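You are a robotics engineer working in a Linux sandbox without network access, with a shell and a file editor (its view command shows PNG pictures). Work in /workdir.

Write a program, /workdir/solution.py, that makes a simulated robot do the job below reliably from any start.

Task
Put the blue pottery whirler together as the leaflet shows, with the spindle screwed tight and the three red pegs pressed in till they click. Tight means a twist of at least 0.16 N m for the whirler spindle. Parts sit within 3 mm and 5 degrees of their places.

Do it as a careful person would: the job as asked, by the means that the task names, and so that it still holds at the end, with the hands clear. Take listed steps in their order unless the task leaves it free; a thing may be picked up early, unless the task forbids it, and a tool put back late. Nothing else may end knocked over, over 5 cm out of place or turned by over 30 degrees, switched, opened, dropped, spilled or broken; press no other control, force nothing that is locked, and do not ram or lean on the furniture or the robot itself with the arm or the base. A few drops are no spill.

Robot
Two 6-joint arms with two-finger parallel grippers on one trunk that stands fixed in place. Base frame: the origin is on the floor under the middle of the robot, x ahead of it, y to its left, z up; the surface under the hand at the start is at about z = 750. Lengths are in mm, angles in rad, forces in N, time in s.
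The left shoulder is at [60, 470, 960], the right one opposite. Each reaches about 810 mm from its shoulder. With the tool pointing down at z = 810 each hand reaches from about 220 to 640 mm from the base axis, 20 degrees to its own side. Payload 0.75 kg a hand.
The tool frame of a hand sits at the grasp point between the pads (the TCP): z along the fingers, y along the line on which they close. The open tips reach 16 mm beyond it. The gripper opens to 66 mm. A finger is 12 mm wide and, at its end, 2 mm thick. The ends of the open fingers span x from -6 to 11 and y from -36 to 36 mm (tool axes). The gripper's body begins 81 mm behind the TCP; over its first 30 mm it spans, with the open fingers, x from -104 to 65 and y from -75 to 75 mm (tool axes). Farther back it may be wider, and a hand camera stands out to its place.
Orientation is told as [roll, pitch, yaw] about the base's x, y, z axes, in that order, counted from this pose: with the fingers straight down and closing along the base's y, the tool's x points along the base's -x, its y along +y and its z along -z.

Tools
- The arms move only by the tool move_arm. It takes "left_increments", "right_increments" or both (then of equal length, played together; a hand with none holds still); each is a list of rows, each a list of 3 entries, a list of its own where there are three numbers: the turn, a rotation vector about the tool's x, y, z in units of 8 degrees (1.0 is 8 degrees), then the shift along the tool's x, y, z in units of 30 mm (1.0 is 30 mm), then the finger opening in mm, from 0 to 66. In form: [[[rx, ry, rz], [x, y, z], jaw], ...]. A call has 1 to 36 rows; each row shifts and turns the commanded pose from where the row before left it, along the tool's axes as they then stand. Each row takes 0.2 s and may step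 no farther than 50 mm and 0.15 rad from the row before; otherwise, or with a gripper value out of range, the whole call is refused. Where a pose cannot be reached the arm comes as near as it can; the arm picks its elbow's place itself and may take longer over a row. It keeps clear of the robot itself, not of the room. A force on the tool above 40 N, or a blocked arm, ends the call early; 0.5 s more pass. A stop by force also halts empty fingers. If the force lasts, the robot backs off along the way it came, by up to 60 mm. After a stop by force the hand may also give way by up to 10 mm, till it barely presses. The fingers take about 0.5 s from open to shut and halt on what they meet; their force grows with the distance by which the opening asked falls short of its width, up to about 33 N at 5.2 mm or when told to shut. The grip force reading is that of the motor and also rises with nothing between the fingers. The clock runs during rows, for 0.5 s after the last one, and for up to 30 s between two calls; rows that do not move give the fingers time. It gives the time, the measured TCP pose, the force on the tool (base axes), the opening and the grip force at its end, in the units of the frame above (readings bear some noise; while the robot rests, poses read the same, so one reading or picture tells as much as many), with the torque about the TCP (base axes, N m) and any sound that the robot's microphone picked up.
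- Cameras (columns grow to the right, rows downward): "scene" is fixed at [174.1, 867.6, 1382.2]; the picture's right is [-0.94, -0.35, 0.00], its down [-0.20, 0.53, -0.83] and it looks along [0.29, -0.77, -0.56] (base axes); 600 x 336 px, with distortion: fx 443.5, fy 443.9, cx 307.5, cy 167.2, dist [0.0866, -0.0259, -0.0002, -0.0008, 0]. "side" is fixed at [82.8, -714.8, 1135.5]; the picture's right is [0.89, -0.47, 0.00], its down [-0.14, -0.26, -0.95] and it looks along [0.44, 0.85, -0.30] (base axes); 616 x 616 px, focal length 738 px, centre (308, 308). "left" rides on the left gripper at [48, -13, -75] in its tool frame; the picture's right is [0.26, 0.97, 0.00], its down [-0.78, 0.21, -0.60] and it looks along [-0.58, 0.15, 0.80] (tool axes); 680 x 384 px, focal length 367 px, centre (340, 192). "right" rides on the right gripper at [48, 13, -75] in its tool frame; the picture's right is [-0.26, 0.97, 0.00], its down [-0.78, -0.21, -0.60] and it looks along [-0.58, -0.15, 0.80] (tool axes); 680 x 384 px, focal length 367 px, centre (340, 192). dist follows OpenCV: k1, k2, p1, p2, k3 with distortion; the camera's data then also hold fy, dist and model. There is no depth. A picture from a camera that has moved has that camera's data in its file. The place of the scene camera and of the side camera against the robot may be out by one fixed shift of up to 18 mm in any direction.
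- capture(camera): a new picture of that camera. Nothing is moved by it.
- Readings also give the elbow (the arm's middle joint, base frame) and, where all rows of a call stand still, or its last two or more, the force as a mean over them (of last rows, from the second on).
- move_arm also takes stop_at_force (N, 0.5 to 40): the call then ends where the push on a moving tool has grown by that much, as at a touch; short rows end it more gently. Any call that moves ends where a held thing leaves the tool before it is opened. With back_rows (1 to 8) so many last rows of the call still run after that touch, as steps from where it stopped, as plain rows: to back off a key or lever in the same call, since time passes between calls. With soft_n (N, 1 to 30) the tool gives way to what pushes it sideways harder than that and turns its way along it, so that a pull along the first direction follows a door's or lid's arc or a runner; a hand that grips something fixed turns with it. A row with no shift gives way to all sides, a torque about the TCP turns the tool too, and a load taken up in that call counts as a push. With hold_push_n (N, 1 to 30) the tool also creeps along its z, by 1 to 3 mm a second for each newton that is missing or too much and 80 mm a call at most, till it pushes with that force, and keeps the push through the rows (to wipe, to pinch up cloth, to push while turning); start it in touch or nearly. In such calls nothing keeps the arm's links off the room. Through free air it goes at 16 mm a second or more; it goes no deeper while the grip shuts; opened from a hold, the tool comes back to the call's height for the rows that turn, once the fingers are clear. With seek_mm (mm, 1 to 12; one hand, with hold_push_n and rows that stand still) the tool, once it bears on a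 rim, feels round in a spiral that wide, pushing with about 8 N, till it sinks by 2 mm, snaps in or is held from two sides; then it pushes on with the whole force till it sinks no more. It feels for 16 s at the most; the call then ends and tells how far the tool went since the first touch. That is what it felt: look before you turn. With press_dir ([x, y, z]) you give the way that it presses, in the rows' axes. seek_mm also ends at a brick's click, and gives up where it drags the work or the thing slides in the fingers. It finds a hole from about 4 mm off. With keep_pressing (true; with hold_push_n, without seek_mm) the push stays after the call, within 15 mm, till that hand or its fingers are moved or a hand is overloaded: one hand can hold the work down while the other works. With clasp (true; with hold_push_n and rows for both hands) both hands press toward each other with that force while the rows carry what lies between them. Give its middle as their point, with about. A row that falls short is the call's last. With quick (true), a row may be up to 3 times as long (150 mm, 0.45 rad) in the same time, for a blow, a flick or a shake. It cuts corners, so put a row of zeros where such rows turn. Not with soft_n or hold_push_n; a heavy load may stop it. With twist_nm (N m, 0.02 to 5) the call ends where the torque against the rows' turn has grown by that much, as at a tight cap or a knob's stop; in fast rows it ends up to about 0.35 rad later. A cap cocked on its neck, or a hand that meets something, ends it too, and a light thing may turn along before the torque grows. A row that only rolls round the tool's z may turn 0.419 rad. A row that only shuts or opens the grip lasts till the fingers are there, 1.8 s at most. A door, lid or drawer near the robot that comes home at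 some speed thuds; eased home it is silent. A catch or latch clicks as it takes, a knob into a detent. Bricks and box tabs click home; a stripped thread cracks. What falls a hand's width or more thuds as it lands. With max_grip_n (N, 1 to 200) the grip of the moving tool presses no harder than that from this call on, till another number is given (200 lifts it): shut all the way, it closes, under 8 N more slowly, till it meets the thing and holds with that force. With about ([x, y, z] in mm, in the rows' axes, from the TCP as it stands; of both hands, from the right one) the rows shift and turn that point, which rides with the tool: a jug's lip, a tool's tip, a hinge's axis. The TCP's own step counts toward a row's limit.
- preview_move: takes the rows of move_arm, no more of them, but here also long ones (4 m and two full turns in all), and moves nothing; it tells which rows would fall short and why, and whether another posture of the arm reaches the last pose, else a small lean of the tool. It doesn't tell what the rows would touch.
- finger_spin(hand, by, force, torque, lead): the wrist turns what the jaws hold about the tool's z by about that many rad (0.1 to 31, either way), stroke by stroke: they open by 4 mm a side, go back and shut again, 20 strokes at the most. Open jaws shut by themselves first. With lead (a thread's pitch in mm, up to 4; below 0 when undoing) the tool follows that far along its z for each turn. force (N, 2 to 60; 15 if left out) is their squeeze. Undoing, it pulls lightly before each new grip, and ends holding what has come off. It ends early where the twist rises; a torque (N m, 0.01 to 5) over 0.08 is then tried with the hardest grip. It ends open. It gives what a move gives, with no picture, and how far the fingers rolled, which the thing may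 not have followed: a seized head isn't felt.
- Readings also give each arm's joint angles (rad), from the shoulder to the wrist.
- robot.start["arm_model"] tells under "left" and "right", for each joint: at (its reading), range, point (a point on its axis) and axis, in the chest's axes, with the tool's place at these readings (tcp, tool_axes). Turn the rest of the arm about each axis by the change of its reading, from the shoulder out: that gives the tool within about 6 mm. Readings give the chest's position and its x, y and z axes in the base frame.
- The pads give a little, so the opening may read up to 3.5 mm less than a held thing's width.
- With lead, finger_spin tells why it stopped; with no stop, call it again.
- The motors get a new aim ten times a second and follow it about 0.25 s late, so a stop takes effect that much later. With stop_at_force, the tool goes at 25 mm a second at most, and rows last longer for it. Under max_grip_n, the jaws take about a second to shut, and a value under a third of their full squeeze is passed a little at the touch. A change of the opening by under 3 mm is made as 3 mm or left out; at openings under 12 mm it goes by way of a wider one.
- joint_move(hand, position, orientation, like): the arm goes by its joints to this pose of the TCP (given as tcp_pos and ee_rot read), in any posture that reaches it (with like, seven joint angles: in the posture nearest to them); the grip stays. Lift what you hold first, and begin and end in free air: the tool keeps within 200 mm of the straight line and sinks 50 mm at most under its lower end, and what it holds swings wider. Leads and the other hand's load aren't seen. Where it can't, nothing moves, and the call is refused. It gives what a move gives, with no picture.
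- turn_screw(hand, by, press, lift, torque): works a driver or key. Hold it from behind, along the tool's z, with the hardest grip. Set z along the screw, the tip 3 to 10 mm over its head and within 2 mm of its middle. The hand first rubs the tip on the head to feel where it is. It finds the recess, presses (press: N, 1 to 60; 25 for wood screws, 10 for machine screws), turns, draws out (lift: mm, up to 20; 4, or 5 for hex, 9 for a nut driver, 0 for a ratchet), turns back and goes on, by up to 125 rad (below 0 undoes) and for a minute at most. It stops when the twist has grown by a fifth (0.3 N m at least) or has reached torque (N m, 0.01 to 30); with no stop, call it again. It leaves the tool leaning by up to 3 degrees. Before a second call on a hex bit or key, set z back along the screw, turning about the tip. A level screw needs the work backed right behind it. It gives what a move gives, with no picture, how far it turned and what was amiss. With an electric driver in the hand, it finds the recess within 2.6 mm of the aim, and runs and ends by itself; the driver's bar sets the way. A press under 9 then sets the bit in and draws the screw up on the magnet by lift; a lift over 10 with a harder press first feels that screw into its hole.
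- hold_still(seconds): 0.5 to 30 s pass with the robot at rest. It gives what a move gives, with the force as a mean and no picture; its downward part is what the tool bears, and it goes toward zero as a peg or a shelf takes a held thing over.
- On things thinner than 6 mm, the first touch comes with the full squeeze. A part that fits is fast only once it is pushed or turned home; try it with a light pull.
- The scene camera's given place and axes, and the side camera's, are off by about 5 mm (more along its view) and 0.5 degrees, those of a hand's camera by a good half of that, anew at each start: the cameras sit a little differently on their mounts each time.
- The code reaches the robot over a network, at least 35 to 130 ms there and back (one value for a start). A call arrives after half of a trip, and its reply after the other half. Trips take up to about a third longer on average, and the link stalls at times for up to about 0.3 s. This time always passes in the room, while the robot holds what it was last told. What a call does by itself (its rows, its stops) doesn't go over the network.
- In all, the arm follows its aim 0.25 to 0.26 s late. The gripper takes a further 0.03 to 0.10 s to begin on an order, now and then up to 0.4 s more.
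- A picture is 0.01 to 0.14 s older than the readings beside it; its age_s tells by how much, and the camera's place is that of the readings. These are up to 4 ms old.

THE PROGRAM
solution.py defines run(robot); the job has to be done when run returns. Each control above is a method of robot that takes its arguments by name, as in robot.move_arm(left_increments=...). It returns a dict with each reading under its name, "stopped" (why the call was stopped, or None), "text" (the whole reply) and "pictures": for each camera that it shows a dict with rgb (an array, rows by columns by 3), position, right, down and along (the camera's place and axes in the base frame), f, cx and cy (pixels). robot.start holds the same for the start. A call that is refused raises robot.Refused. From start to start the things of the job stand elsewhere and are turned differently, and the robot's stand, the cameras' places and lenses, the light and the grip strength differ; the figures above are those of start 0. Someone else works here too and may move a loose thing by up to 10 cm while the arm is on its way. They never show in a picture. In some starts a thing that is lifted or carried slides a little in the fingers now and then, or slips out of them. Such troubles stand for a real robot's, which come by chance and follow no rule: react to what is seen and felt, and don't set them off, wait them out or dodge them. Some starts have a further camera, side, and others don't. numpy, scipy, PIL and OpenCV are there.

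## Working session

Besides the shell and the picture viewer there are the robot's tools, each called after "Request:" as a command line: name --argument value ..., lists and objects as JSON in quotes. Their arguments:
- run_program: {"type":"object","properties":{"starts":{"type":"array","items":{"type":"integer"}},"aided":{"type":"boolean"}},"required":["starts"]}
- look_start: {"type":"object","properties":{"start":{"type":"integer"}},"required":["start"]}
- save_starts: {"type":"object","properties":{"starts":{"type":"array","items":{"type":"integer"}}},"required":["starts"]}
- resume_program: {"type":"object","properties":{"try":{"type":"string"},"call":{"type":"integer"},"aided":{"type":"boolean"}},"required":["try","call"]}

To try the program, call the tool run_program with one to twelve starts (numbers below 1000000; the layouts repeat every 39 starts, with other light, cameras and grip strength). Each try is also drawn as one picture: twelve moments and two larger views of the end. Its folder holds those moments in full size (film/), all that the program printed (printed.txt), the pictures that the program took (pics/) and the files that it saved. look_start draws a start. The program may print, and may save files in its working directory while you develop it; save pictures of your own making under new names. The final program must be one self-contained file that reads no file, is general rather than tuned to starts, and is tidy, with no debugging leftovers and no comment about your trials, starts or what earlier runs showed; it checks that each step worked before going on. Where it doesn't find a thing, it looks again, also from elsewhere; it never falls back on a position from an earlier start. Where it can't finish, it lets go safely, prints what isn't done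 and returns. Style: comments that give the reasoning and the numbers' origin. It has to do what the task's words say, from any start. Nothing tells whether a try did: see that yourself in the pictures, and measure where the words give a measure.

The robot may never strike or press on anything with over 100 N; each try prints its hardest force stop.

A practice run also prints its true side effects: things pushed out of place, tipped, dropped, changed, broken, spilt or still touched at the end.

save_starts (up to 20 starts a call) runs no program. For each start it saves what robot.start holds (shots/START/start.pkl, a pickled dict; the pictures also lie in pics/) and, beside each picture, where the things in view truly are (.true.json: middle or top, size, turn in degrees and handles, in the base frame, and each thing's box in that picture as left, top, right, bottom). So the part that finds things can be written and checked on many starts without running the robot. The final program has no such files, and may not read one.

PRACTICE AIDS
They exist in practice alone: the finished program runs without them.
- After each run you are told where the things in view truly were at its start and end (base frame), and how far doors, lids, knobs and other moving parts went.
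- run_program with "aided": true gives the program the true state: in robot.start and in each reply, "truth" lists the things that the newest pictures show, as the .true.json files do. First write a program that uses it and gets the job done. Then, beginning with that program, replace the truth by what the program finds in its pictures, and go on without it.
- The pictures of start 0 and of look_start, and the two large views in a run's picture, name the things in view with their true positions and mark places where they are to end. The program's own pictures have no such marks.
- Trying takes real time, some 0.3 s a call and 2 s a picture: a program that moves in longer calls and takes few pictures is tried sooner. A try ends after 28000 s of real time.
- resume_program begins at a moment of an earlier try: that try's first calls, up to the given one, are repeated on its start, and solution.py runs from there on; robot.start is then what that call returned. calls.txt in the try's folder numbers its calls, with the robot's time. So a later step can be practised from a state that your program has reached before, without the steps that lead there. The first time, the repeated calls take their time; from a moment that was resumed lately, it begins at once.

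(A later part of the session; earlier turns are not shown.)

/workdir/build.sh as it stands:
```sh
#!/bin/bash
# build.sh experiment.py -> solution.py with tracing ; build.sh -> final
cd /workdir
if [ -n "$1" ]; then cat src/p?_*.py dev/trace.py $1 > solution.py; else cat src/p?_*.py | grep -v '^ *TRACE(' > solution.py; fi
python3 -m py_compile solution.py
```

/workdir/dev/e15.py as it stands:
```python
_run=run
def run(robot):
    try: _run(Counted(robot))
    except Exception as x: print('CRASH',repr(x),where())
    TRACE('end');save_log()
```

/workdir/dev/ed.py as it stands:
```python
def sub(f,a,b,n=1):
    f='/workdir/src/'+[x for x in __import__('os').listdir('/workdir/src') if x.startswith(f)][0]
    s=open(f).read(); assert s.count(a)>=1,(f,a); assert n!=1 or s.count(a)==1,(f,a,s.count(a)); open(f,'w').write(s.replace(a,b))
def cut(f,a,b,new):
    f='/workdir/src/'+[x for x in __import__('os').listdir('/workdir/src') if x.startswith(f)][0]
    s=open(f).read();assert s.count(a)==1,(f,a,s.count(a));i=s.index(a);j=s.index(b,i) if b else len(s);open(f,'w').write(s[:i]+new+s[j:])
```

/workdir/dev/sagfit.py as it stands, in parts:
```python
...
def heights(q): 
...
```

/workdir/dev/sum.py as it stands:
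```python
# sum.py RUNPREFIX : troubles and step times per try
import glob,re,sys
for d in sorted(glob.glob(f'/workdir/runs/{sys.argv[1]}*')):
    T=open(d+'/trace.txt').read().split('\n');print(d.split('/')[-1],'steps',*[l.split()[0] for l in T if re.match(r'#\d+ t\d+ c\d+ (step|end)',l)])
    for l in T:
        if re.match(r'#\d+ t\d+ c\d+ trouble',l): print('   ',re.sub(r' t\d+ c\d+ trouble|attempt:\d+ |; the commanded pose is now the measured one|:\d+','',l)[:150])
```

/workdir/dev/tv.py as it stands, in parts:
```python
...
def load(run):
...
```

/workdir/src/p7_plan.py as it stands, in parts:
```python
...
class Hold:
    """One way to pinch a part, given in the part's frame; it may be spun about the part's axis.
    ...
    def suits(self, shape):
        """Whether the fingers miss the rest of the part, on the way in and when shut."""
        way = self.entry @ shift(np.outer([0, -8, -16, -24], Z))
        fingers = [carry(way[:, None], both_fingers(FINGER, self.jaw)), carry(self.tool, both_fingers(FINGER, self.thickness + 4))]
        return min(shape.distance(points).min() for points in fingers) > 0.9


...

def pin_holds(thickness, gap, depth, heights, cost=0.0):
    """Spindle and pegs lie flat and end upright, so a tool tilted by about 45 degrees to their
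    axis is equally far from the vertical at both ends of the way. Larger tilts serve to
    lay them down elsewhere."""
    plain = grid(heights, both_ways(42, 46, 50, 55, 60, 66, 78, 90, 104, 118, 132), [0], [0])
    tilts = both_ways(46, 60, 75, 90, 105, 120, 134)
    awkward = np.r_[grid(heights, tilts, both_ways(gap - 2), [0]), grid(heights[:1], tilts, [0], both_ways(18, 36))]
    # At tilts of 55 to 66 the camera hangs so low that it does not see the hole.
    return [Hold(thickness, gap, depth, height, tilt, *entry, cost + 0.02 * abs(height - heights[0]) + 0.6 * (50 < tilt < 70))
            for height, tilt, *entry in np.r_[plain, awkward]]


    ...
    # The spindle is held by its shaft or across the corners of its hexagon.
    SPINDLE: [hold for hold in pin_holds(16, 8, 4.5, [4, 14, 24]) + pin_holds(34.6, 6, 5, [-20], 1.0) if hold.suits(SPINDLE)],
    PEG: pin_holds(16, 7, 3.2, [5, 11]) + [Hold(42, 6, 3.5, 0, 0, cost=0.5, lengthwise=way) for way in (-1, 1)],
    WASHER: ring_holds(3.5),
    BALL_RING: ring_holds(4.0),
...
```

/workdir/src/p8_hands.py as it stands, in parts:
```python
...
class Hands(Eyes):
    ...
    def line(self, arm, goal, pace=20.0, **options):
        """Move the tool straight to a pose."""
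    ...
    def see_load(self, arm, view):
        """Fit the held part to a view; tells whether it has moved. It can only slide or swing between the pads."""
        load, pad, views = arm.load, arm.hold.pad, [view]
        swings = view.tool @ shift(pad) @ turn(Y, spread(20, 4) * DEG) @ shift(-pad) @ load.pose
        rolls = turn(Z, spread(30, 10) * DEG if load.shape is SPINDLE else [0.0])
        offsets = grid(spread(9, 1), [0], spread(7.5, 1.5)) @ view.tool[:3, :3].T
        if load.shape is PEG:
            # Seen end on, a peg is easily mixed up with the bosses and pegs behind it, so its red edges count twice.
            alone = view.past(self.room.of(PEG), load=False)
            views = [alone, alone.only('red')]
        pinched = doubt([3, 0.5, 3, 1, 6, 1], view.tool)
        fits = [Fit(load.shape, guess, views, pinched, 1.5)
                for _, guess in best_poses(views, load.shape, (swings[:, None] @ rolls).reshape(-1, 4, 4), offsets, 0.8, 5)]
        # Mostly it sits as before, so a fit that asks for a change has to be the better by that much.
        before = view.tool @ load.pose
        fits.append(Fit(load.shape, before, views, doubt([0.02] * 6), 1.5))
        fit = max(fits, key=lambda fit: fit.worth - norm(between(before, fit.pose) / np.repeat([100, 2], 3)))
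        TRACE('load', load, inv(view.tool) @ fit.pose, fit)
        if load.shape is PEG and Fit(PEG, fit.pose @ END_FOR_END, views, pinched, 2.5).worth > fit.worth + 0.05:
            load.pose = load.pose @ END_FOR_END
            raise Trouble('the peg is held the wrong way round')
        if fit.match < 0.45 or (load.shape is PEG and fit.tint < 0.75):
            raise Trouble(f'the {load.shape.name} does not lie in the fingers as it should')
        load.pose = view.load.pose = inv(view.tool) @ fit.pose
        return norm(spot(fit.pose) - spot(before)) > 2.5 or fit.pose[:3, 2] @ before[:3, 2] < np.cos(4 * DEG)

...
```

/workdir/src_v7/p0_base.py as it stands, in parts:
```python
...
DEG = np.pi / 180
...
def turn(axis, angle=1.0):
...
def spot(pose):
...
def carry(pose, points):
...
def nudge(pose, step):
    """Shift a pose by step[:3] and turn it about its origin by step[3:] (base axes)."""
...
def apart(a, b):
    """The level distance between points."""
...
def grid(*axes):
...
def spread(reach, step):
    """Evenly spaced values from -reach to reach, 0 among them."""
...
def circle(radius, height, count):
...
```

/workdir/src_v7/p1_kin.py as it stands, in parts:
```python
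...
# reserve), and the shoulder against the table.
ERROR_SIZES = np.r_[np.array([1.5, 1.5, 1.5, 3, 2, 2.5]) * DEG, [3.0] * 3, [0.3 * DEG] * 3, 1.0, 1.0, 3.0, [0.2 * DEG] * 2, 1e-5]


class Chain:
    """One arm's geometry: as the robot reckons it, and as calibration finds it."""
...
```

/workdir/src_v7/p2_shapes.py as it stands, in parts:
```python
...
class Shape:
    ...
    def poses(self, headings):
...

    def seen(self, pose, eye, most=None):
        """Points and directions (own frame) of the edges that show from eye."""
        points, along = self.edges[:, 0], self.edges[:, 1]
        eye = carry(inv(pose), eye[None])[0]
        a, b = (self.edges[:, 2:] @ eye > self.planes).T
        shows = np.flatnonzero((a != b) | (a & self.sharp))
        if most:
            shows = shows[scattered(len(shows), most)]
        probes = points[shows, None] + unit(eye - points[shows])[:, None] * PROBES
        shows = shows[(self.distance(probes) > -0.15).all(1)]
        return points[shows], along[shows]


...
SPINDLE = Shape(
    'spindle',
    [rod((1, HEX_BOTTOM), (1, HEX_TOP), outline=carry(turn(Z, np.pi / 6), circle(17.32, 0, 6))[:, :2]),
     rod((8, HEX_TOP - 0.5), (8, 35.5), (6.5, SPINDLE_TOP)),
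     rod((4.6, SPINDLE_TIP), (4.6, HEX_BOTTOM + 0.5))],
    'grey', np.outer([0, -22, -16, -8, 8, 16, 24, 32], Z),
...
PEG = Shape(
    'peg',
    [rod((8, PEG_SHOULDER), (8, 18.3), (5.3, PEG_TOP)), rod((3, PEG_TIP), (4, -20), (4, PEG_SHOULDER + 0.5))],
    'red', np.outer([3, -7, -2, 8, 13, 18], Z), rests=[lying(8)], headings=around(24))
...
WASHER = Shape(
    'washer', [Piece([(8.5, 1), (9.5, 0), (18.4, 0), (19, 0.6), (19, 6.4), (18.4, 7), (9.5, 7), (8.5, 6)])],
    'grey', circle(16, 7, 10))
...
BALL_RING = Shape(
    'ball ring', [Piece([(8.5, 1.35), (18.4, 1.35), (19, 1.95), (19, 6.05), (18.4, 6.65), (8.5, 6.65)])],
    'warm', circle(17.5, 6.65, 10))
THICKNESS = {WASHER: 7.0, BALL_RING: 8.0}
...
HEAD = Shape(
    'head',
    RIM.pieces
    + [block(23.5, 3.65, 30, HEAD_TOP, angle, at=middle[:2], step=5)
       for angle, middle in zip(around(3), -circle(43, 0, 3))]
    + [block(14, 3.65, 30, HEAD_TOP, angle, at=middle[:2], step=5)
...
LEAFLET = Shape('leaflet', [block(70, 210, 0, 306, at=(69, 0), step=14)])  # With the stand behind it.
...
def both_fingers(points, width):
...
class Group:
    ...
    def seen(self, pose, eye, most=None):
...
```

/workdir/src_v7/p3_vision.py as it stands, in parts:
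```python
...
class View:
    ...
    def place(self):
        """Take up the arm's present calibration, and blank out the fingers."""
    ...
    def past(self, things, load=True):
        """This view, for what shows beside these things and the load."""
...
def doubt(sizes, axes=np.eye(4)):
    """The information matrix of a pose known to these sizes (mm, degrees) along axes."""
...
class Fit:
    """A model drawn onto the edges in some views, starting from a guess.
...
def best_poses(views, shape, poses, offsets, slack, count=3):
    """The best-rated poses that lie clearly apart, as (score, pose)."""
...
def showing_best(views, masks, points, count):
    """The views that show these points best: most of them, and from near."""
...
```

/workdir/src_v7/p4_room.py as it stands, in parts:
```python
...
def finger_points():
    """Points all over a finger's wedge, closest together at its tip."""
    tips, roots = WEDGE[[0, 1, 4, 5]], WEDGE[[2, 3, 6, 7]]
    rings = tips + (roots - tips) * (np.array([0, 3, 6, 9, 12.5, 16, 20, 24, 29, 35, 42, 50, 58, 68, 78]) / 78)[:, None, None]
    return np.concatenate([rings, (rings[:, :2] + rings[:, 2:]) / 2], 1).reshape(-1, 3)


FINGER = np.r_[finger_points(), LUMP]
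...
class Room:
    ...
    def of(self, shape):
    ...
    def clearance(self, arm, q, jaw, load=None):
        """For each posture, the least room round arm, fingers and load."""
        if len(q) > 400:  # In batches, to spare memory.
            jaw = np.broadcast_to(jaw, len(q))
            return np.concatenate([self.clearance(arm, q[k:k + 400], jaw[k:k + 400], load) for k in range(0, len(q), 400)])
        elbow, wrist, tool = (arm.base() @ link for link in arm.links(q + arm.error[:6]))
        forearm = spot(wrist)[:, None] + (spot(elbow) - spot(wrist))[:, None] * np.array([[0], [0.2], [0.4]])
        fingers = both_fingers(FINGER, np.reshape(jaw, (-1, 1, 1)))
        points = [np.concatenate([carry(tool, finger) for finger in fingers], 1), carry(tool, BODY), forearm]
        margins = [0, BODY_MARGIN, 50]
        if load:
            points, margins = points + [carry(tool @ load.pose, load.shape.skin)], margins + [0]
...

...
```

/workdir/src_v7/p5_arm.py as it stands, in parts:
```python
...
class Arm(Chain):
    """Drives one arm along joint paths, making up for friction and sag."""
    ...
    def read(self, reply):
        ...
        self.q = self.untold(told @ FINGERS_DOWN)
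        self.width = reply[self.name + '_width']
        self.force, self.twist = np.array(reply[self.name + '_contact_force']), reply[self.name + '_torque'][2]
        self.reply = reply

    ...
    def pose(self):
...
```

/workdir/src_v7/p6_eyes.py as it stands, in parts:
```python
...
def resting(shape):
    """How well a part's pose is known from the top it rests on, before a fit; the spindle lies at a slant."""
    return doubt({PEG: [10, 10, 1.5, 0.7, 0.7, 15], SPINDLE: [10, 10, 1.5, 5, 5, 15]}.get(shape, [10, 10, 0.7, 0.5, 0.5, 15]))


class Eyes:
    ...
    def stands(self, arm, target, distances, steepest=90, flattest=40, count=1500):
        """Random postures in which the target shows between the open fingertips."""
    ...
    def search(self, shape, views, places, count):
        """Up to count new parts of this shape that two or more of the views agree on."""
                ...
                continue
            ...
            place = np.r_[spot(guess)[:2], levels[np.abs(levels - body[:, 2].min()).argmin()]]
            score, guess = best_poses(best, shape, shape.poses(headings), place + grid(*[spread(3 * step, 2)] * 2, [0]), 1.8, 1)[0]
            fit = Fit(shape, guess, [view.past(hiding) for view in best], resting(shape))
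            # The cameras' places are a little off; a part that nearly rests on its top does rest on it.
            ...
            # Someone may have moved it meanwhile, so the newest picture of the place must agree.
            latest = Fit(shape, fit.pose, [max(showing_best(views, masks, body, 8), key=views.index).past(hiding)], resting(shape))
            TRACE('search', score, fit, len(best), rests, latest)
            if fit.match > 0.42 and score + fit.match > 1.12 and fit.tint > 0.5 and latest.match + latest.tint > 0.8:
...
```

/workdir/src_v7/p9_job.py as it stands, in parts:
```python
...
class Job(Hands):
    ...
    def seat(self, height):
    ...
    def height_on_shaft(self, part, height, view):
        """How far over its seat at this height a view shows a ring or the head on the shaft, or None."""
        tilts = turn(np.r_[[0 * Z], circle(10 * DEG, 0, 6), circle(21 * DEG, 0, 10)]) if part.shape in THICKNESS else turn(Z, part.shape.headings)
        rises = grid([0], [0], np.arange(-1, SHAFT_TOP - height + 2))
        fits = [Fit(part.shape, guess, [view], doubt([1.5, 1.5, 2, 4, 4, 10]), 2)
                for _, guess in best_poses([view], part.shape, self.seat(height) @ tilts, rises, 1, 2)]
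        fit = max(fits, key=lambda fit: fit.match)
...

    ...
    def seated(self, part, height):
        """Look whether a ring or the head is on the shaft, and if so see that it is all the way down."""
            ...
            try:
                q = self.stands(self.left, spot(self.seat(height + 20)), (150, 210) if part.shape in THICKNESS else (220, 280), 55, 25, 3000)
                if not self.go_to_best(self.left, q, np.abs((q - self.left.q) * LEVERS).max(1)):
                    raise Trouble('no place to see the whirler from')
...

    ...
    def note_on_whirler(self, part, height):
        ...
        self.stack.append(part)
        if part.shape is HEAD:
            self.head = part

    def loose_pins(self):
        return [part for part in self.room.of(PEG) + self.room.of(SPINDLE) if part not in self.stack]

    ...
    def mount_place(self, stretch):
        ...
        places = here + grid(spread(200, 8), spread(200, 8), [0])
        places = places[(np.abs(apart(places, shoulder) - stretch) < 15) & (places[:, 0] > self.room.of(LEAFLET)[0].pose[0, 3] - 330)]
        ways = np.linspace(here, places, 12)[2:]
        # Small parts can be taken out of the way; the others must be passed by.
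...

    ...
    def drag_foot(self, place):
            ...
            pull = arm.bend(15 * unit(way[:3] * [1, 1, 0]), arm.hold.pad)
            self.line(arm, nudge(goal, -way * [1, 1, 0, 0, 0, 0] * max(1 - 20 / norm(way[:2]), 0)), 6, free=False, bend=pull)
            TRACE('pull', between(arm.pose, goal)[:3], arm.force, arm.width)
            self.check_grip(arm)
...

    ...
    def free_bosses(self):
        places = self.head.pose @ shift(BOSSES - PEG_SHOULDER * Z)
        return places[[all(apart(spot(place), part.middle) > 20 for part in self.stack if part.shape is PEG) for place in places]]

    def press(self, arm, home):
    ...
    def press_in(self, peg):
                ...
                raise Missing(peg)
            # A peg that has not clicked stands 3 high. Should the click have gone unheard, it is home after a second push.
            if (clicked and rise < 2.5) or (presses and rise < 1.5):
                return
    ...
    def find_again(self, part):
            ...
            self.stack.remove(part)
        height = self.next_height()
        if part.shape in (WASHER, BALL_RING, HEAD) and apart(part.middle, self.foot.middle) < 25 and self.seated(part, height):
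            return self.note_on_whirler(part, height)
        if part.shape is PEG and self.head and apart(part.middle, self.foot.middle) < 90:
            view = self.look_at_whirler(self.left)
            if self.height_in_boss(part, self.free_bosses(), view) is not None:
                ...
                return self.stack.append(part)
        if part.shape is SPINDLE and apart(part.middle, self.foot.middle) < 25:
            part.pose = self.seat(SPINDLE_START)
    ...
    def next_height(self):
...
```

```bash
cd /workdir && cat > /tmp/t1.py <<'EOF'
exec(open('dev/ed.py').read())
sub('p1',"""ERROR_SIZES = np.r_[np.array([1.5, 1.5, 1.5, 3, 2, 2.5]) * DEG, [3.0] * 3, [0.3 * DEG] * 3, 1.0, 1.0, 3.0, [0.2 * DEG] * 2, 1e-5]
""","""ERROR_SIZES = np.r_[np.array([1.5, 1.5, 1.5, 3, 2, 2.5]) * DEG,
                    [3.0] * 3, [0.3 * DEG] * 3,
                    1.0, 1.0, 3.0, [0.2 * DEG] * 2, 1e-5]
""")
sub('p4',"""    rings = tips + (roots - tips) * (np.array([0, 3, 6, 9, 12.5, 16, 20, 24, 29, 35, 42, 50, 58, 68, 78]) / 78)[:, None, None]
""","""    shares = np.array([0, 3, 6, 9, 12.5, 16, 20, 24, 29, 35, 42, 50, 58, 68, 78]) / 78
    rings = tips + (roots - tips) * shares[:, None, None]
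""")
sub('p4',"""            return np.concatenate([self.clearance(arm, q[k:k + 400], jaw[k:k + 400], load) for k in range(0, len(q), 400)])
""","""            return np.concatenate([self.clearance(arm, q[k:k + 400], jaw[k:k + 400], load)
                                   for k in range(0, len(q), 400)])
""")
sub('p6',"""    return doubt({PEG: [10, 10, 1.5, 0.7, 0.7, 15], SPINDLE: [10, 10, 1.5, 5, 5, 15]}.get(shape, [10, 10, 0.7, 0.5, 0.5, 15]))
""","""    height, tilt = {PEG: (1.5, 0.7), SPINDLE: (1.5, 5)}.get(shape, (0.7, 0.5))
    return doubt([10, 10, height, tilt, tilt, 15])
""")
sub('p6',"""            score, guess = best_poses(best, shape, shape.poses(headings), place + grid(*[spread(3 * step, 2)] * 2, [0]), 1.8, 1)[0]
""","""            nearby = place + grid(*[spread(3 * step, 2)] * 2, [0])
            score, guess = best_poses(best, shape, shape.poses(headings), nearby, 1.8, 1)[0]
""")
sub('p6',"""            latest = Fit(shape, fit.pose, [max(showing_best(views, masks, body, 8), key=views.index).past(hiding)], resting(shape))
""","""            newest = max(showing_best(views, masks, body, 8), key=views.index)
            latest = Fit(shape, fit.pose, [newest.past(hiding)], resting(shape))
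""")
sub('p7',"""        fingers = [carry(way[:, None], both_fingers(FINGER, self.jaw)), carry(self.tool, both_fingers(FINGER, self.thickness + 4))]
""","""        fingers = [carry(way[:, None], both_fingers(FINGER, self.jaw)),
                   carry(self.tool, both_fingers(FINGER, self.thickness + 4))]
""")
sub('p7',"""    return [Hold(thickness, gap, depth, height, tilt, *entry, cost + 0.02 * abs(height - heights[0]) + 0.6 * (50 < tilt < 70))
            for height, tilt, *entry in np.r_[plain, awkward]]
""","""    return [Hold(thickness, gap, depth, height, tilt, slide, skew,
                 cost + 0.02 * abs(height - heights[0]) + 0.6 * (50 < tilt < 70))
            for height, tilt, slide, skew in np.r_[plain, awkward]]
""")
sub('p7',"""    SPINDLE: [hold for hold in pin_holds(16, 8, 4.5, [4, 14, 24]) + pin_holds(34.6, 6, 5, [-20], 1.0) if hold.suits(SPINDLE)],
""","""    SPINDLE: [hold for hold in pin_holds(16, 8, 4.5, [4, 14, 24]) + pin_holds(34.6, 6, 5, [-20], 1.0)
              if hold.suits(SPINDLE)],
""")
sub('p8',"""        fits = [Fit(load.shape, guess, views, pinched, 1.5)
                for _, guess in best_poses(views, load.shape, (swings[:, None] @ rolls).reshape(-1, 4, 4), offsets, 0.8, 5)]
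""","""        guesses = best_poses(views, load.shape, (swings[:, None] @ rolls).reshape(-1, 4, 4), offsets, 0.8, 5)
        fits = [Fit(load.shape, guess, views, pinched, 1.5) for _, guess in guesses]
""")
sub('p9',"""        tilts = turn(np.r_[[0 * Z], circle(10 * DEG, 0, 6), circle(21 * DEG, 0, 10)]) if part.shape in THICKNESS else turn(Z, part.shape.headings)
""","""        if part.shape is HEAD:
            turns = turn(Z, HEAD.headings)
        else:  # A ring may hang askew.
            turns = turn(np.r_[[0 * Z], circle(10 * DEG, 0, 6), circle(21 * DEG, 0, 10)])
""")
sub('p9',"self.seat(height) @ tilts, rises","self.seat(height) @ turns, rises")
sub('p9',"""                q = self.stands(self.left, spot(self.seat(height + 20)), (150, 210) if part.shape in THICKNESS else (220, 280), 55, 25, 3000)
""","""                distances = (220, 280) if part.shape is HEAD else (150, 210)
                q = self.stands(self.left, spot(self.seat(height + 20)), distances, 55, 25, 3000)
""")
sub('p9',"""        places = places[(np.abs(apart(places, shoulder) - stretch) < 15) & (places[:, 0] > self.room.of(LEAFLET)[0].pose[0, 3] - 330)]
""","""        on_table = places[:, 0] > self.room.of(LEAFLET)[0].pose[0, 3] - 330  # The table's 390, less most of the foot.
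        places = places[on_table & (np.abs(apart(places, shoulder) - stretch) < 15)]
""")
sub('p9',"""            self.line(arm, nudge(goal, -way * [1, 1, 0, 0, 0, 0] * max(1 - 20 / norm(way[:2]), 0)), 6, free=False, bend=pull)
""","""            left = way * [1, 1, 0, 0, 0, 0] * max(1 - 20 / norm(way[:2]), 0)  # After a step of 20.
            self.line(arm, nudge(goal, -left), 6, free=False, bend=pull)
""")
sub('p9',"""        return places[[all(apart(spot(place), part.middle) > 20 for part in self.stack if part.shape is PEG) for place in places]]
""","""        pegs = [part for part in self.stack if part.shape is PEG]
        return places[[all(apart(spot(place), peg.middle) > 20 for peg in pegs) for place in places]]
""")
sub('p9',"""            # A peg that has not clicked stands 3 high. Should the click have gone unheard, it is home after a second push.
""","""            # A peg that has not clicked stands 3 high. If the click went unheard, it is home after a second push.
""")
sub('p9',"""        height = self.next_height()
        if part.shape in (WASHER, BALL_RING, HEAD) and apart(part.middle, self.foot.middle) < 25 and self.seated(part, height):
            return self.note_on_whirler(part, height)
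        if part.shape is PEG and self.head and apart(part.middle, self.foot.middle) < 90:
""","""        # What was last over the whirler may have dropped into its place.
        height, off_axis = self.next_height(), apart(part.middle, self.foot.middle)
        if part.shape in (WASHER, BALL_RING, HEAD) and off_axis < 25 and self.seated(part, height):
            return self.note_on_whirler(part, height)
        if part.shape is PEG and self.head and off_axis < 90:
""")
sub('p9',"if part.shape is SPINDLE and apart(part.middle, self.foot.middle) < 25:","if part.shape is SPINDLE and off_axis < 25:")
sub('p2',"""    def seen(self, pose, eye, most=None):
        edges, inner_eye""","""    def seen(self, pose, eye):
        edges, inner_eye""")
EOF
python3 /tmp/t1.py && ./build.sh && python3 dev/unused.py; grep -n "\.force" src/* | grep -v TRACE; grep -n "\.seen(" src/*
```

```text
attr {'force'}
long []
2390 127422
src/p5_arm.py:31:        self.force, self.twist = np.array(reply[self.name + '_contact_force']), reply[self.name + '_torque'][2]
src/p2_shapes.py:215:            points, along = shape.seen(pose @ place, eye)
src/p3_vision.py:152:            points, along = shape.seen(pose, self.eye - middle, 90)
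src/p3_vision.py:231:        points, along = self.shape.seen(self.pose, view.eye)
```

```bash
cd /workdir && cat > /tmp/t1.py <<'EOF'
exec(open('dev/ed.py').read())
sub('p5',"""        self.width = reply[self.name + '_width']
        self.force, self.twist = np.array(reply[self.name + '_contact_force']), reply[self.name + '_torque'][2]
""","""        self.width, self.twist = reply[self.name + '_width'], reply[self.name + '_torque'][2]
""")
EOF
python3 /tmp/t1.py && cat >> dev/trace.py <<'EOF'
Arm.force=property(lambda s:np.array(s.reply[s.name+'_contact_force']),lambda s,v:None)
EOF
./build.sh && python3 dev/unused.py; head -12 dev/plan1.py; ./build.sh dev/e15.py; export OMP_NUM_THREADS=1; (timeout 500 python3 dev/dry.py 0 13 18 27 33 > /tmp/d1.txt 2>&1 &  timeout 500 python3 dev/dry.py 0 34 35 38 1 > /tmp/d2.txt 2>&1; wait); cat /tmp/d1.txt /tmp/d2.txt
```

```text
attr set()
long []
2389 127355
# offline planning over the layouts, from truth
exec(open('/workdir/dev/tv.py').read())
TRACE=lambda *a:0
def world(i):
    e=Hands.__new__(Hands);e.room=Room(unknown=0);e.chance=np.random.default_rng(0)
    e.left,e.right=e.arms=Fake('left'),Fake('right')
    for a in e.arms: a.q=PARKED.copy();a.load=None;a.jaw=66
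    T=truth(f'start{i}');seen=set()
    ft=[t for t in T if 'foot' in t['name']][0]['centre']
    for t in T:
        n=t['name'].split()[-1];c=np.array(t['centre']);yaw=t['yaw']*DEG
        if (n,tuple(c)) in seen: continue
13 42s [0] spL2.3 waL0.8 baL1.5 waR1.9 peR6.0> peL7.5(w16j30)> heL0.0 peR1.8 peL4.0(w16j44) peL1.9
18 37s [0] spR2.7 waL1.6 baR1.9 waR1.9 peR5.7> heL0.0 peR4.0(w16j44) peL2.0 peL3.2(w16j37)
27 41s [0] spR5.8> spL2.3 waL0.4 baL0.5 waL1.1 peL5.1> heL0.0 peL3.7(w16j30) peL3.1(w16j30) peL1.8
33 39s [0] spR2.6 waL1.0 baL1.7 waR1.9 peL5.4> heL0.0 peL1.9 peL3.2(w16j30) peL1.8
34 29s [0] spL4.5 waL0.8 baL1.2 waL2.1 heL0.0 peL3.3(w16j30) peL3.3(w16j30) peL3.3(w16j30)
35 56s [0] spR3.6 waL1.8 baR1.9 waR1.9 peL6.2(w42j54)> peL4.3> peL7.1(w16j37)> heL0.0 peL1.9 peL1.8 peL1.9
38 80s peR4.4> foL0.7 [134] spR19.9(w35j61)> spR8.6> spR2.9 waR0.3 baR0.3 waR0.3 peR4.8> peR4.8> heL0.0 peR2.1 peR2.1 peL2.0
1 60s peL4.3> foL1.8 [140] spR1.7 waR0.8 baR0.8 waR0.8 peR6.0(w42j54)> heL0.1 peR1.8 peR1.9 peL1.8
```

```bash
cd /workdir && python3 - <<'EOF'
import glob,re,collections
S=collections.defaultdict(list)
for d in sorted(glob.glob('runs/0[345]*')):
    if d[5:8]<'034': continue
    try: T=open(d+'/trace.txt').read().split('\n')
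    except: continue
    hold=None;grp=None
    for i,l in enumerate(T):
        m=re.search(r' plan <(\w+).*?> ([\d.inf]+) (\w+) H\(.*?tilt(-?\d+)',l)
        if m: hold=m.groups()
        m=re.search(r' group .*\] ([\d.]+) ([\d.]+)',l)
        if m: grp=m.groups()
        if ' inserted ' in l and hold and hold[0]=='peg':
            z=float(l.split('[')[1].strip(' ]').split()[2])
            S[int(hold[3])].append((float(grp[1]),z))
import numpy as np
for k in sorted(S):
    a=np.array(S[k]);print(k,len(a),'vis',a[:,0].min(),a[:,0].mean().round(2),'fail',(a[:,1]>-1.5).sum())
EOF
```

```text
-66 14 vis 0.32 0.43 fail 0
-60 10 vis 0.22 0.4 fail 0
-55 1 vis 0.27 0.27 fail 0
-50 7 vis 0.11 0.21 fail 0
-46 37 vis 0.1 0.31 fail 0
-42 26 vis 0.11 0.31 fail 1
46 5 vis 0.09 0.25 fail 0
50 2 vis 0.08 0.17 fail 0
55 4 vis 0.3 0.38 fail 0
60 15 vis 0.19 0.35 fail 0
66 4 vis 0.35 0.43 fail 0
```

```bash
cd /workdir && cat > /tmp/t1.py <<'EOF'
exec(open('dev/ed.py').read())
sub('p7',"def pin_holds(thickness, gap, depth, heights, cost=0.0):","def pin_holds(thickness, gap, depth, heights, cost=0.0, blind=0.0):")
sub('p7',"""    lay them down elsewhere.\"\"\"
""","""    lay them down elsewhere. blind is the cost of those at which the camera hangs too low to see the foot.\"\"\"
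""")
sub('p7',"""    # At tilts of 55 to 66 the camera hangs so low that it does not see the hole.
""","")
sub('p7',"+ 0.6 * (50 < tilt < 70))","+ blind * (50 < tilt < 70))")
sub('p7',"pin_holds(16, 8, 4.5, [4, 14, 24]) +","pin_holds(16, 8, 4.5, [4, 14, 24], blind=0.6) +")
EOF
python3 /tmp/t1.py && ./build.sh && python3 dev/unused.py; ./build.sh dev/e15.py; export OMP_NUM_THREADS=1; (timeout 500 python3 dev/dry.py 0 27 > /tmp/d1.txt 2>&1 &  timeout 500 python3 dev/dry.py 0 34 > /tmp/d2.txt 2>&1; wait); cat /tmp/d1.txt /tmp/d2.txt
```

```text
attr set()
long []
2388 127375
27 45s [0] spR5.8> spL2.3 waL0.4 baL0.5 waL1.1 peL5.1> heL0.0 peL3.1 peL2.5 peL1.8
34 34s [0] spL4.5 waL0.8 baL1.2 waL2.1 heL0.0 peL2.7 peL2.7 peL2.7
```

Request:
run_program --starts '[208,222,229,233]'

```text
start 208: the program ran to its end; ended at 3183 s after 2166 calls; force stops 0; side effects: none; picture: runs/052_start208/film.png
truly, at the start (base frame, mm): bearing washer middle [396.0, -76.0, 779.0], turned 90.0 degrees; ball ring middle [471.0, -77.0, 780.0], turned 90.0 degrees; bearing washer middle [546.0, -77.0, 779.0], turned 90.0 degrees; spoked whirler head middle [438.0, 304.0, 770.0], turned -93.0 degrees; whirler spindle middle [304.0, 157.0, 763.0], turned 34.0 degrees; centring peg middle [640.0, -145.0, 758.0], turned 166.0 degrees; centring peg middle [281.0, 46.0, 758.0], turned -127.0 degrees; centring peg middle [594.0, 64.0, 758.0], turned -178.0 degrees; whirler parts board middle [487.0, -47.0, 765.0], turned -90.0 degrees; cast whirler foot middle [460.0, 115.0, 771.0], turned -90.0 degrees
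truly, at the end (base frame, mm): bearing washer middle [396.0, -76.0, 779.0], turned 90.0 degrees; ball ring middle [471.0, -77.0, 780.0], turned 90.0 degrees; bearing washer middle [546.0, -77.0, 779.0], turned 90.0 degrees; spoked whirler head middle [438.0, 304.0, 770.0], turned -93.0 degrees; whirler spindle middle [304.0, 157.0, 763.0], turned 34.0 degrees; centring peg middle [640.0, -145.0, 758.0], turned 166.0 degrees; centring peg middle [281.0, 46.0, 758.0], turned -127.0 degrees; centring peg middle [594.0, 64.0, 758.0], turned -178.0 degrees
Trouble: the arms could not be calibrated on the foot
Trouble: the arms could not be calibrated on the foot
Trouble: the arms could not be calibrated on the foot
Trouble: the arms could not be calibrated on the foot
Trouble: the arms could not be calibrated on the foot
Trouble: the arms could not be calibrated on the foot
Trouble: the arms could not be calibrated on the foot
Trouble: the arms could not be calibrated on the foot
Trouble: the arms could not be calibrated on the foot
Trouble: the arms could not be calibrated on the foot
Trouble: the arms could not be calibrated on the foot
Trouble: the arms could not be calibrated on the foot
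Giving up: the trouble does not end. Not done: spindle screwed tight, first washer, ball ring, second washer, head, first peg, second peg, third peg.

start 222: the program ran to its end; ended at 789 s after 391 calls; force stops 0; side effects: none; picture: runs/052_start222/film.png
truly, at the start (base frame, mm): bearing washer middle [360.0, -15.0, 779.0], turned 90.0 degrees; ball ring middle [435.0, -15.0, 780.0], turned 90.0 degrees; bearing washer middle [510.0, -15.0, 779.0], turned 90.0 degrees; spoked whirler head middle [518.0, 413.0, 770.0], turned 158.0 degrees; whirler spindle middle [512.0, -86.0, 763.0], turned 158.0 degrees; centring peg middle [363.0, 102.0, 758.0], turned -1.0 degrees; centring peg middle [607.0, 143.0, 758.0], turned 129.0 degrees; centring peg middle [326.0, 264.0, 758.0], turned 25.0 degrees; cast whirler foot middle [460.0, 215.0, 771.0], turned -90.0 degrees; whirler parts board middle [450.0, 15.0, 765.0], turned -90.0 degrees
truly, at the end (base frame, mm): bearing washer middle [459.0, 215.0, 811.0], turned 114.0 degrees; ball ring middle [460.0, 215.0, 819.0], turned 114.0 degrees; bearing washer middle [459.0, 216.0, 826.0], turned -154.0 degrees; spoked whirler head middle [459.0, 215.0, 850.0], turned -61.0 degrees; whirler spindle middle [459.0, 216.0, 821.0], turned 121.0 degrees; centring peg middle [411.0, 244.0, 880.0], turned -127.0 degrees; centring peg middle [507.0, 242.0, 880.0], turned -97.0 degrees; centring peg middle [458.0, 160.0, 880.0], turned -120.0 degrees; cast whirler foot middle [459.0, 216.0, 771.0], turned -91.0 degrees
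Trouble: stopped in row 4 (right hand): the held thing left the tool; the commanded pose is now the measured one
Done: spindle screwed tight
Done: first washer
Done: ball ring
Done: second washer
Done: head
Done: first peg
Done: second peg
Done: third peg

start 229: the program ran to its end; ended at 822 s after 411 calls; force stops 0; side effects: none; picture: runs/052_start229/film.png
truly, at the start (base frame, mm): bearing washer middle [355.0, -91.0, 779.0], turned 96.0 degrees; ball ring middle [429.0, -83.0, 780.0], turned 96.0 degrees; bearing washer middle [504.0, -76.0, 779.0], turned 96.0 degrees; spoked whirler head middle [504.0, 358.0, 770.0], turned 62.0 degrees; whirler spindle middle [579.0, 151.0, 763.0], turned -23.0 degrees; centring peg middle [347.0, 145.0, 758.0], turned -18.0 degrees; centring peg middle [347.0, 88.0, 758.0], turned -29.0 degrees; centring peg middle [346.0, 302.0, 758.0], turned 1.0 degrees; cast whirler foot middle [460.0, 165.0, 771.0], turned -90.0 degrees; whirler parts board middle [441.0, -52.0, 765.0], turned -84.0 degrees
truly, at the end (base frame, mm): bearing washer middle [453.0, 162.0, 826.0], turned 123.0 degrees; ball ring middle [453.0, 162.0, 819.0], turned -127.0 degrees; bearing washer middle [452.0, 162.0, 811.0], turned -164.0 degrees; spoked whirler head middle [453.0, 161.0, 850.0], turned -157.0 degrees; whirler spindle middle [453.0, 162.0, 821.0], turned 29.0 degrees; centring peg middle [474.0, 110.0, 880.0], turned -139.0 degrees; centring peg middle [397.0, 168.0, 880.0], turned -130.0 degrees; centring peg middle [485.0, 205.0, 880.0], turned 72.0 degrees
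Trouble: the spindle is not where the hand has turned it
Done: spindle screwed tight
Done: first washer
Done: ball ring
Done: second washer
Done: head
Done: first peg
Done: second peg
Done: third peg

start 233: the program ran to its end; ended at 1070 s after 530 calls; force stops 0; side effects: none; picture: runs/052_start233/film.png
truly, at the start (base frame, mm): bearing washer middle [371.0, -263.0, 779.0], turned 90.0 degrees; ball ring middle [446.0, -262.0, 780.0], turned 90.0 degrees; bearing washer middle [521.0, -262.0, 779.0], turned 90.0 degrees; spoked whirler head middle [404.0, 158.0, 770.0], turned -29.0 degrees; whirler spindle middle [602.0, -193.0, 764.0], turned 174.0 degrees; centring peg middle [330.0, -24.0, 758.0], turned 27.0 degrees; centring peg middle [564.0, 65.0, 758.0], turned -57.0 degrees; centring peg middle [333.0, -130.0, 758.0], turned -56.0 degrees; cast whirler foot middle [460.0, -35.0, 771.0], turned -90.0 degrees; whirler parts board middle [460.0, -232.0, 765.0], turned -90.0 degrees; leaflet middle [751.0, 40.0, 883.0], turned -88.0 degrees
truly, at the end (base frame, mm): bearing washer middle [337.0, 8.0, 826.0], turned 115.0 degrees; ball ring middle [338.0, 8.0, 819.0], turned -143.0 degrees; bearing washer middle [337.0, 8.0, 811.0], turned -89.0 degrees; spoked whirler head middle [338.0, 7.0, 850.0], turned 48.0 degrees; whirler spindle middle [337.0, 8.0, 821.0], turned -177.0 degrees; centring peg middle [326.0, -47.0, 880.0], turned -14.0 degrees; centring peg middle [296.0, 45.0, 880.0], turned 36.0 degrees; centring peg middle [391.0, 24.0, 880.0], turned 179.0 degrees; whirler parts board middle [455.0, -233.0, 765.0], turned -89.0 degrees
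Trouble: the fingers are held up on their way to the spindle
Trouble: the spindle cannot be gripped as it seems to lie
Trouble: the spindle is not where it was
Done: spindle screwed tight
Done: first washer
Done: ball ring
Done: second washer
Done: head
Done: first peg
Done: second peg
Done: third peg
```

```bash
cd /workdir && python3 dev/sum.py 052 | cut -c1-150 | uniq; head -70 runs/052_start208/trace.txt | cut -c1-200; ls runs/052_start208/looks | wc -l; ls runs/052_start208/pics | head
```

```text
052_start208 steps #2166
    #179 the arms could not be calibrated on the foot calibrate
    #355 the arms could not be calibrated on the foot calibrate
    #534 the arms could not be calibrated on the foot calibrate
    #712 the arms could not be calibrated on the foot calibrate
    #888 the arms could not be calibrated on the foot calibrate
    #1074 the arms could not be calibrated on the foot calibrate
    #1266 the arms could not be calibrated on the foot calibrate
    #1444 the arms could not be calibrated on the foot calibrate
    #1628 the arms could not be calibrated on the foot calibrate
    #1806 the arms could not be calibrated on the foot calibrate
    #1983 the arms could not be calibrated on the foot calibrate
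    #2161 the arms could not be calibrated on the foot calibrate
052_start222 steps #44 #162 #192 #219 #244 #286 #319 #353 #387 #391
    #52 stopped in row 4 (right hand): the held thing left the tool mount_spindle stand_spindle fetch take line go
052_start229 steps #46 #178 #207 #241 #268 #306 #337 #367 #407 #411
    #160 the spindle is not where the hand has turned it mount_spindle tighten after_stroke
052_start233 steps #47 #255 #291 #322 #349 #403 #437 #472 #526 #530
    #97 the fingers are held up on their way to the spindle mount_spindle stand_spindle fetch take grasp
    #101 the spindle cannot be gripped as it seems to lie mount_spindle stand_spindle fetch plan
    #131 the spindle is not where it was mount_spindle stand_spindle fetch take grasp
#179 t247 c18 trouble the arms could not be calibrated on the foot attempt:2370 calibrate:1196
#355 t501 c33 trouble the arms could not be calibrated on the foot attempt:2370 calibrate:1196
#534 t744 c49 trouble the arms could not be calibrated on the foot attempt:2370 calibrate:1196
#712 t1001 c65 trouble the arms could not be calibrated on the foot attempt:2370 calibrate:1196
#888 t1254 c81 trouble the arms could not be calibrated on the foot attempt:2370 calibrate:1196
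#1074 t1520 c100 trouble the arms could not be calibrated on the foot attempt:2370 calibrate:1196
#1266 t1820 c119 trouble the arms could not be calibrated on the foot attempt:2370 calibrate:1196
#1444 t2085 c138 trouble the arms could not be calibrated on the foot attempt:2370 calibrate:1196
#1628 t2378 c155 trouble the arms could not be calibrated on the foot attempt:2370 calibrate:1196
#1806 t2638 c171 trouble the arms could not be calibrated on the foot attempt:2370 calibrate:1196
#1983 t2902 c186 trouble the arms could not be calibrated on the foot attempt:2370 calibrate:1196
#2161 t3172 c200 trouble the arms could not be calibrated on the foot attempt:2370 calibrate:1196
#2161 t3172 c200 crash Lost('the trouble does not end') run:2417 assemble:2384 attempt:2375
#2166 t3183 c200 end
2128
000_left.json
000_left.png
000_right.json
000_right.png
000_scene.json
000_scene.png
000_side.json
000_side.png
006_right.json
006_right.png
```

```bash
cd /workdir/runs/052_start208 && python3 - <<'EOF'
import cv2,numpy as np,glob,pickle
fs=sorted(glob.glob('looks/*.png'),key=lambda f:int(f[6:-4]))
ims=[]
for f in fs[:3]+fs[9:15]:
    im=cv2.imread(f);p=pickle.load(open(f[:-3]+'pkl','rb'));cv2.putText(im,f[6:-4]+p['arm'],(10,30),0,1,(0,0,255),2);ims.append(im);print(f,p['arm'],p['wood'],p['err'][6:9])
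cv2.imwrite('/tmp/a.png',cv2.resize(np.vstack([np.hstack(ims[k:k+3]) for k in (0,3,6)]),None,fx=.75,fy=.75))
EOF
```

```text
looks/5.png right [0. 0.] [0. 0. 0.]
looks/7.png right [0. 0.] [0. 0. 0.]
looks/9.png right [0. 0.] [0. 0. 0.]
looks/23.png right [0. 0.] [0. 0. 0.]
looks/25.png right [0. 0.] [0. 0. 0.]
looks/27.png right [0. 0.] [0. 0. 0.]
looks/29.png right [0. 0.] [0. 0. 0.]
looks/31.png right [0. 0.] [0. 0. 0.]
looks/33.png right [0. 0.] [0. 0. 0.]
```

View /tmp/a.png

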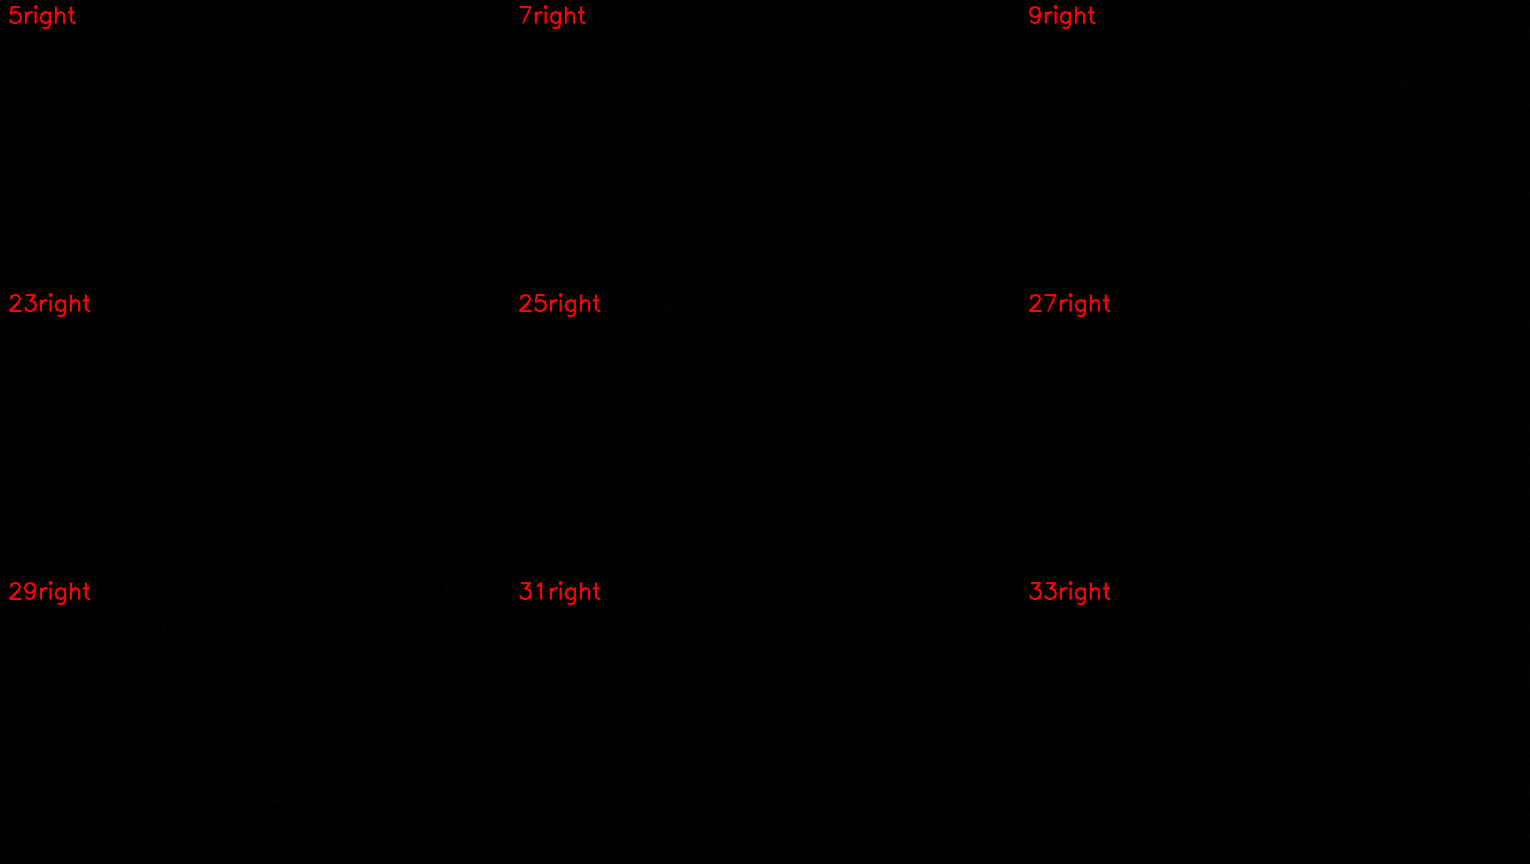

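```bash
cd /workdir/runs/052_start208 && python3 - <<'EOF'
import cv2,numpy as np
ims=[cv2.imread(f'pics/000_{n}.png') for n in ('left','right')]
for im in ims: print(im.reshape(-1,3).mean(0),(im.reshape(-1,3)>=248).mean(0))
cv2.imwrite('/tmp/b.png',np.hstack(ims))
EOF
```

```text
[111.00520067 134.16554075 142.21734835] [0.00145527 0.03407629 0.05847503]
[0.80525429 0.81578968 0.81849341] [0. 0. 0.]
```

```bash
cd /workdir/runs/052_start208 && cat pics/000_right.json; echo; cat pics/000_left.json; echo; cat ../052_start222/pics/000_right.json; echo; python3 - <<'EOF'
import cv2,numpy as np,glob
for n in ('left','right'):
    fs=sorted(glob.glob(f'pics/*_{n}.png'));m=[cv2.imread(f).mean() for f in fs[::max(1,len(fs)//40)]];print(n,len(fs),np.round(m,1))
im=cv2.imread('pics/000_right.png');print(np.bincount(im.ravel()))
for f in sorted(glob.glob('/workdir/shots/*/pics/*_right.png')+glob.glob('/workdir/shots/*/pics/*_left.png')):
    m=cv2.imread(f).mean()
    if m<60: print(f,m)
print(len(glob.glob('/workdir/shots/*')))
EOF
df -h /workdir | tail -1; du -sh /workdir/runs
```

```text
{"position": [276.5, -123.9, 1073.1], "right": [0.2505, 0.9679, -0.0208], "down": [0.7843, -0.1903, 0.5905], "along": [0.5675, -0.1642, -0.8068], "f": 367.4, "cx": 340.0, "cy": 192.0, "age_s": 0.019}
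{"position": [267.3, 147.5, 1111.0], "right": [-0.2531, 0.9672, 0.0178], "down": [0.7846, 0.1946, 0.5887], "along": [0.566, 0.163, -0.8082], "f": 367.4, "cx": 340.0, "cy": 192.0, "age_s": 0.022}
{"position": [223.0, -87.4, 1136.9], "right": [0.2508, 0.9678, -0.0196], "down": [0.7825, -0.1908, 0.5927], "along": [0.5699, -0.164, -0.8051], "f": 367.4, "cx": 340.0, "cy": 192.0, "age_s": 0.082}
left 80 [129.1 124.4 125.2 140.  109.4 112.7 114.5 133.6 118.8 116.4 110.9 130.2
 114.5 122.5 117.1 116.4 106.3 124.6 126.4 134.5 120.9 133.7 118.8 124.7
 126.7 117.2 133.4 120.7 121.8 127.4 119.6 119.2 112.1 115.7 120.6 120.6
 109.5 136.7 122.7 103.6]
right 986 [0.8 0.8 0.8 0.8 0.8 0.8 0.8 0.8 0.8 0.8 0.8 0.8 0.8 0.8 0.8 0.8 0.8 0.8
 0.8 0.8 0.8 0.8 0.8 0.8 0.8 0.8 0.8 0.8 0.8 0.8 0.8 0.8 0.8 0.8 0.8 0.8
 0.8 0.8 0.8 0.8 0.8 0.8]
[462666 137709  96454  53242  22971   7724   2078    442     63     11]
39
/dev/vda        252G   15G   67G  19% /
13G	/workdir/runs
```

Request:
save_starts --starts '[208,300,301,302,303,304,305,306,307,308,309,310,311,312,313,314,315,316,317,318]'

```text
shots/208: start.pkl, pics/000_scene.true.json, pics/000_right.true.json, pics/000_left.true.json, pics/000_side.true.json
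shots/300: start.pkl, pics/000_scene.true.json, pics/000_right.true.json, pics/000_left.true.json, pics/000_side.true.json
shots/301: start.pkl, pics/000_scene.true.json, pics/000_right.true.json, pics/000_left.true.json, pics/000_side.true.json
shots/302: start.pkl, pics/000_scene.true.json, pics/000_right.true.json, pics/000_left.true.json, pics/000_side.true.json
shots/303: start.pkl, pics/000_scene.true.json, pics/000_right.true.json, pics/000_left.true.json, pics/000_side.true.json
shots/304: start.pkl, pics/000_scene.true.json, pics/000_right.true.json, pics/000_left.true.json, pics/000_side.true.json
shots/305: start.pkl, pics/000_scene.true.json, pics/000_right.true.json, pics/000_left.true.json, pics/000_side.true.json
shots/306: start.pkl, pics/000_scene.true.json, pics/000_right.true.json, pics/000_left.true.json, pics/000_side.true.json
shots/307: start.pkl, pics/000_scene.true.json, pics/000_right.true.json, pics/000_left.true.json, pics/000_side.true.json
shots/308: start.pkl, pics/000_scene.true.json, pics/000_right.true.json, pics/000_left.true.json, pics/000_side.true.json
shots/309: start.pkl, pics/000_scene.true.json, pics/000_right.true.json, pics/000_left.true.json, pics/000_side.true.json
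shots/310: start.pkl, pics/000_scene.true.json, pics/000_right.true.json, pics/000_left.true.json, pics/000_side.true.json
shots/311: start.pkl, pics/000_scene.true.json, pics/000_right.true.json, pics/000_left.true.json, pics/000_side.true.json
shots/312: start.pkl, pics/000_scene.true.json, pics/000_right.true.json, pics/000_left.true.json, pics/000_side.true.json
shots/313: start.pkl, pics/000_scene.true.json, pics/000_right.true.json, pics/000_left.true.json, pics/000_side.true.json
shots/314: start.pkl, pics/000_scene.true.json, pics/000_right.true.json, pics/000_left.true.json, pics/000_side.true.json
shots/315: start.pkl, pics/000_scene.true.json, pics/000_right.true.json, pics/000_left.true.json, pics/000_side.true.json
shots/316: start.pkl, pics/000_scene.true.json, pics/000_right.true.json, pics/000_left.true.json, pics/000_side.true.json
shots/317: start.pkl, pics/000_scene.true.json, pics/000_right.true.json, pics/000_left.true.json, pics/000_side.true.json
shots/318: start.pkl, pics/000_scene.true.json, pics/000_right.true.json, pics/000_left.true.json, pics/000_side.true.json
```

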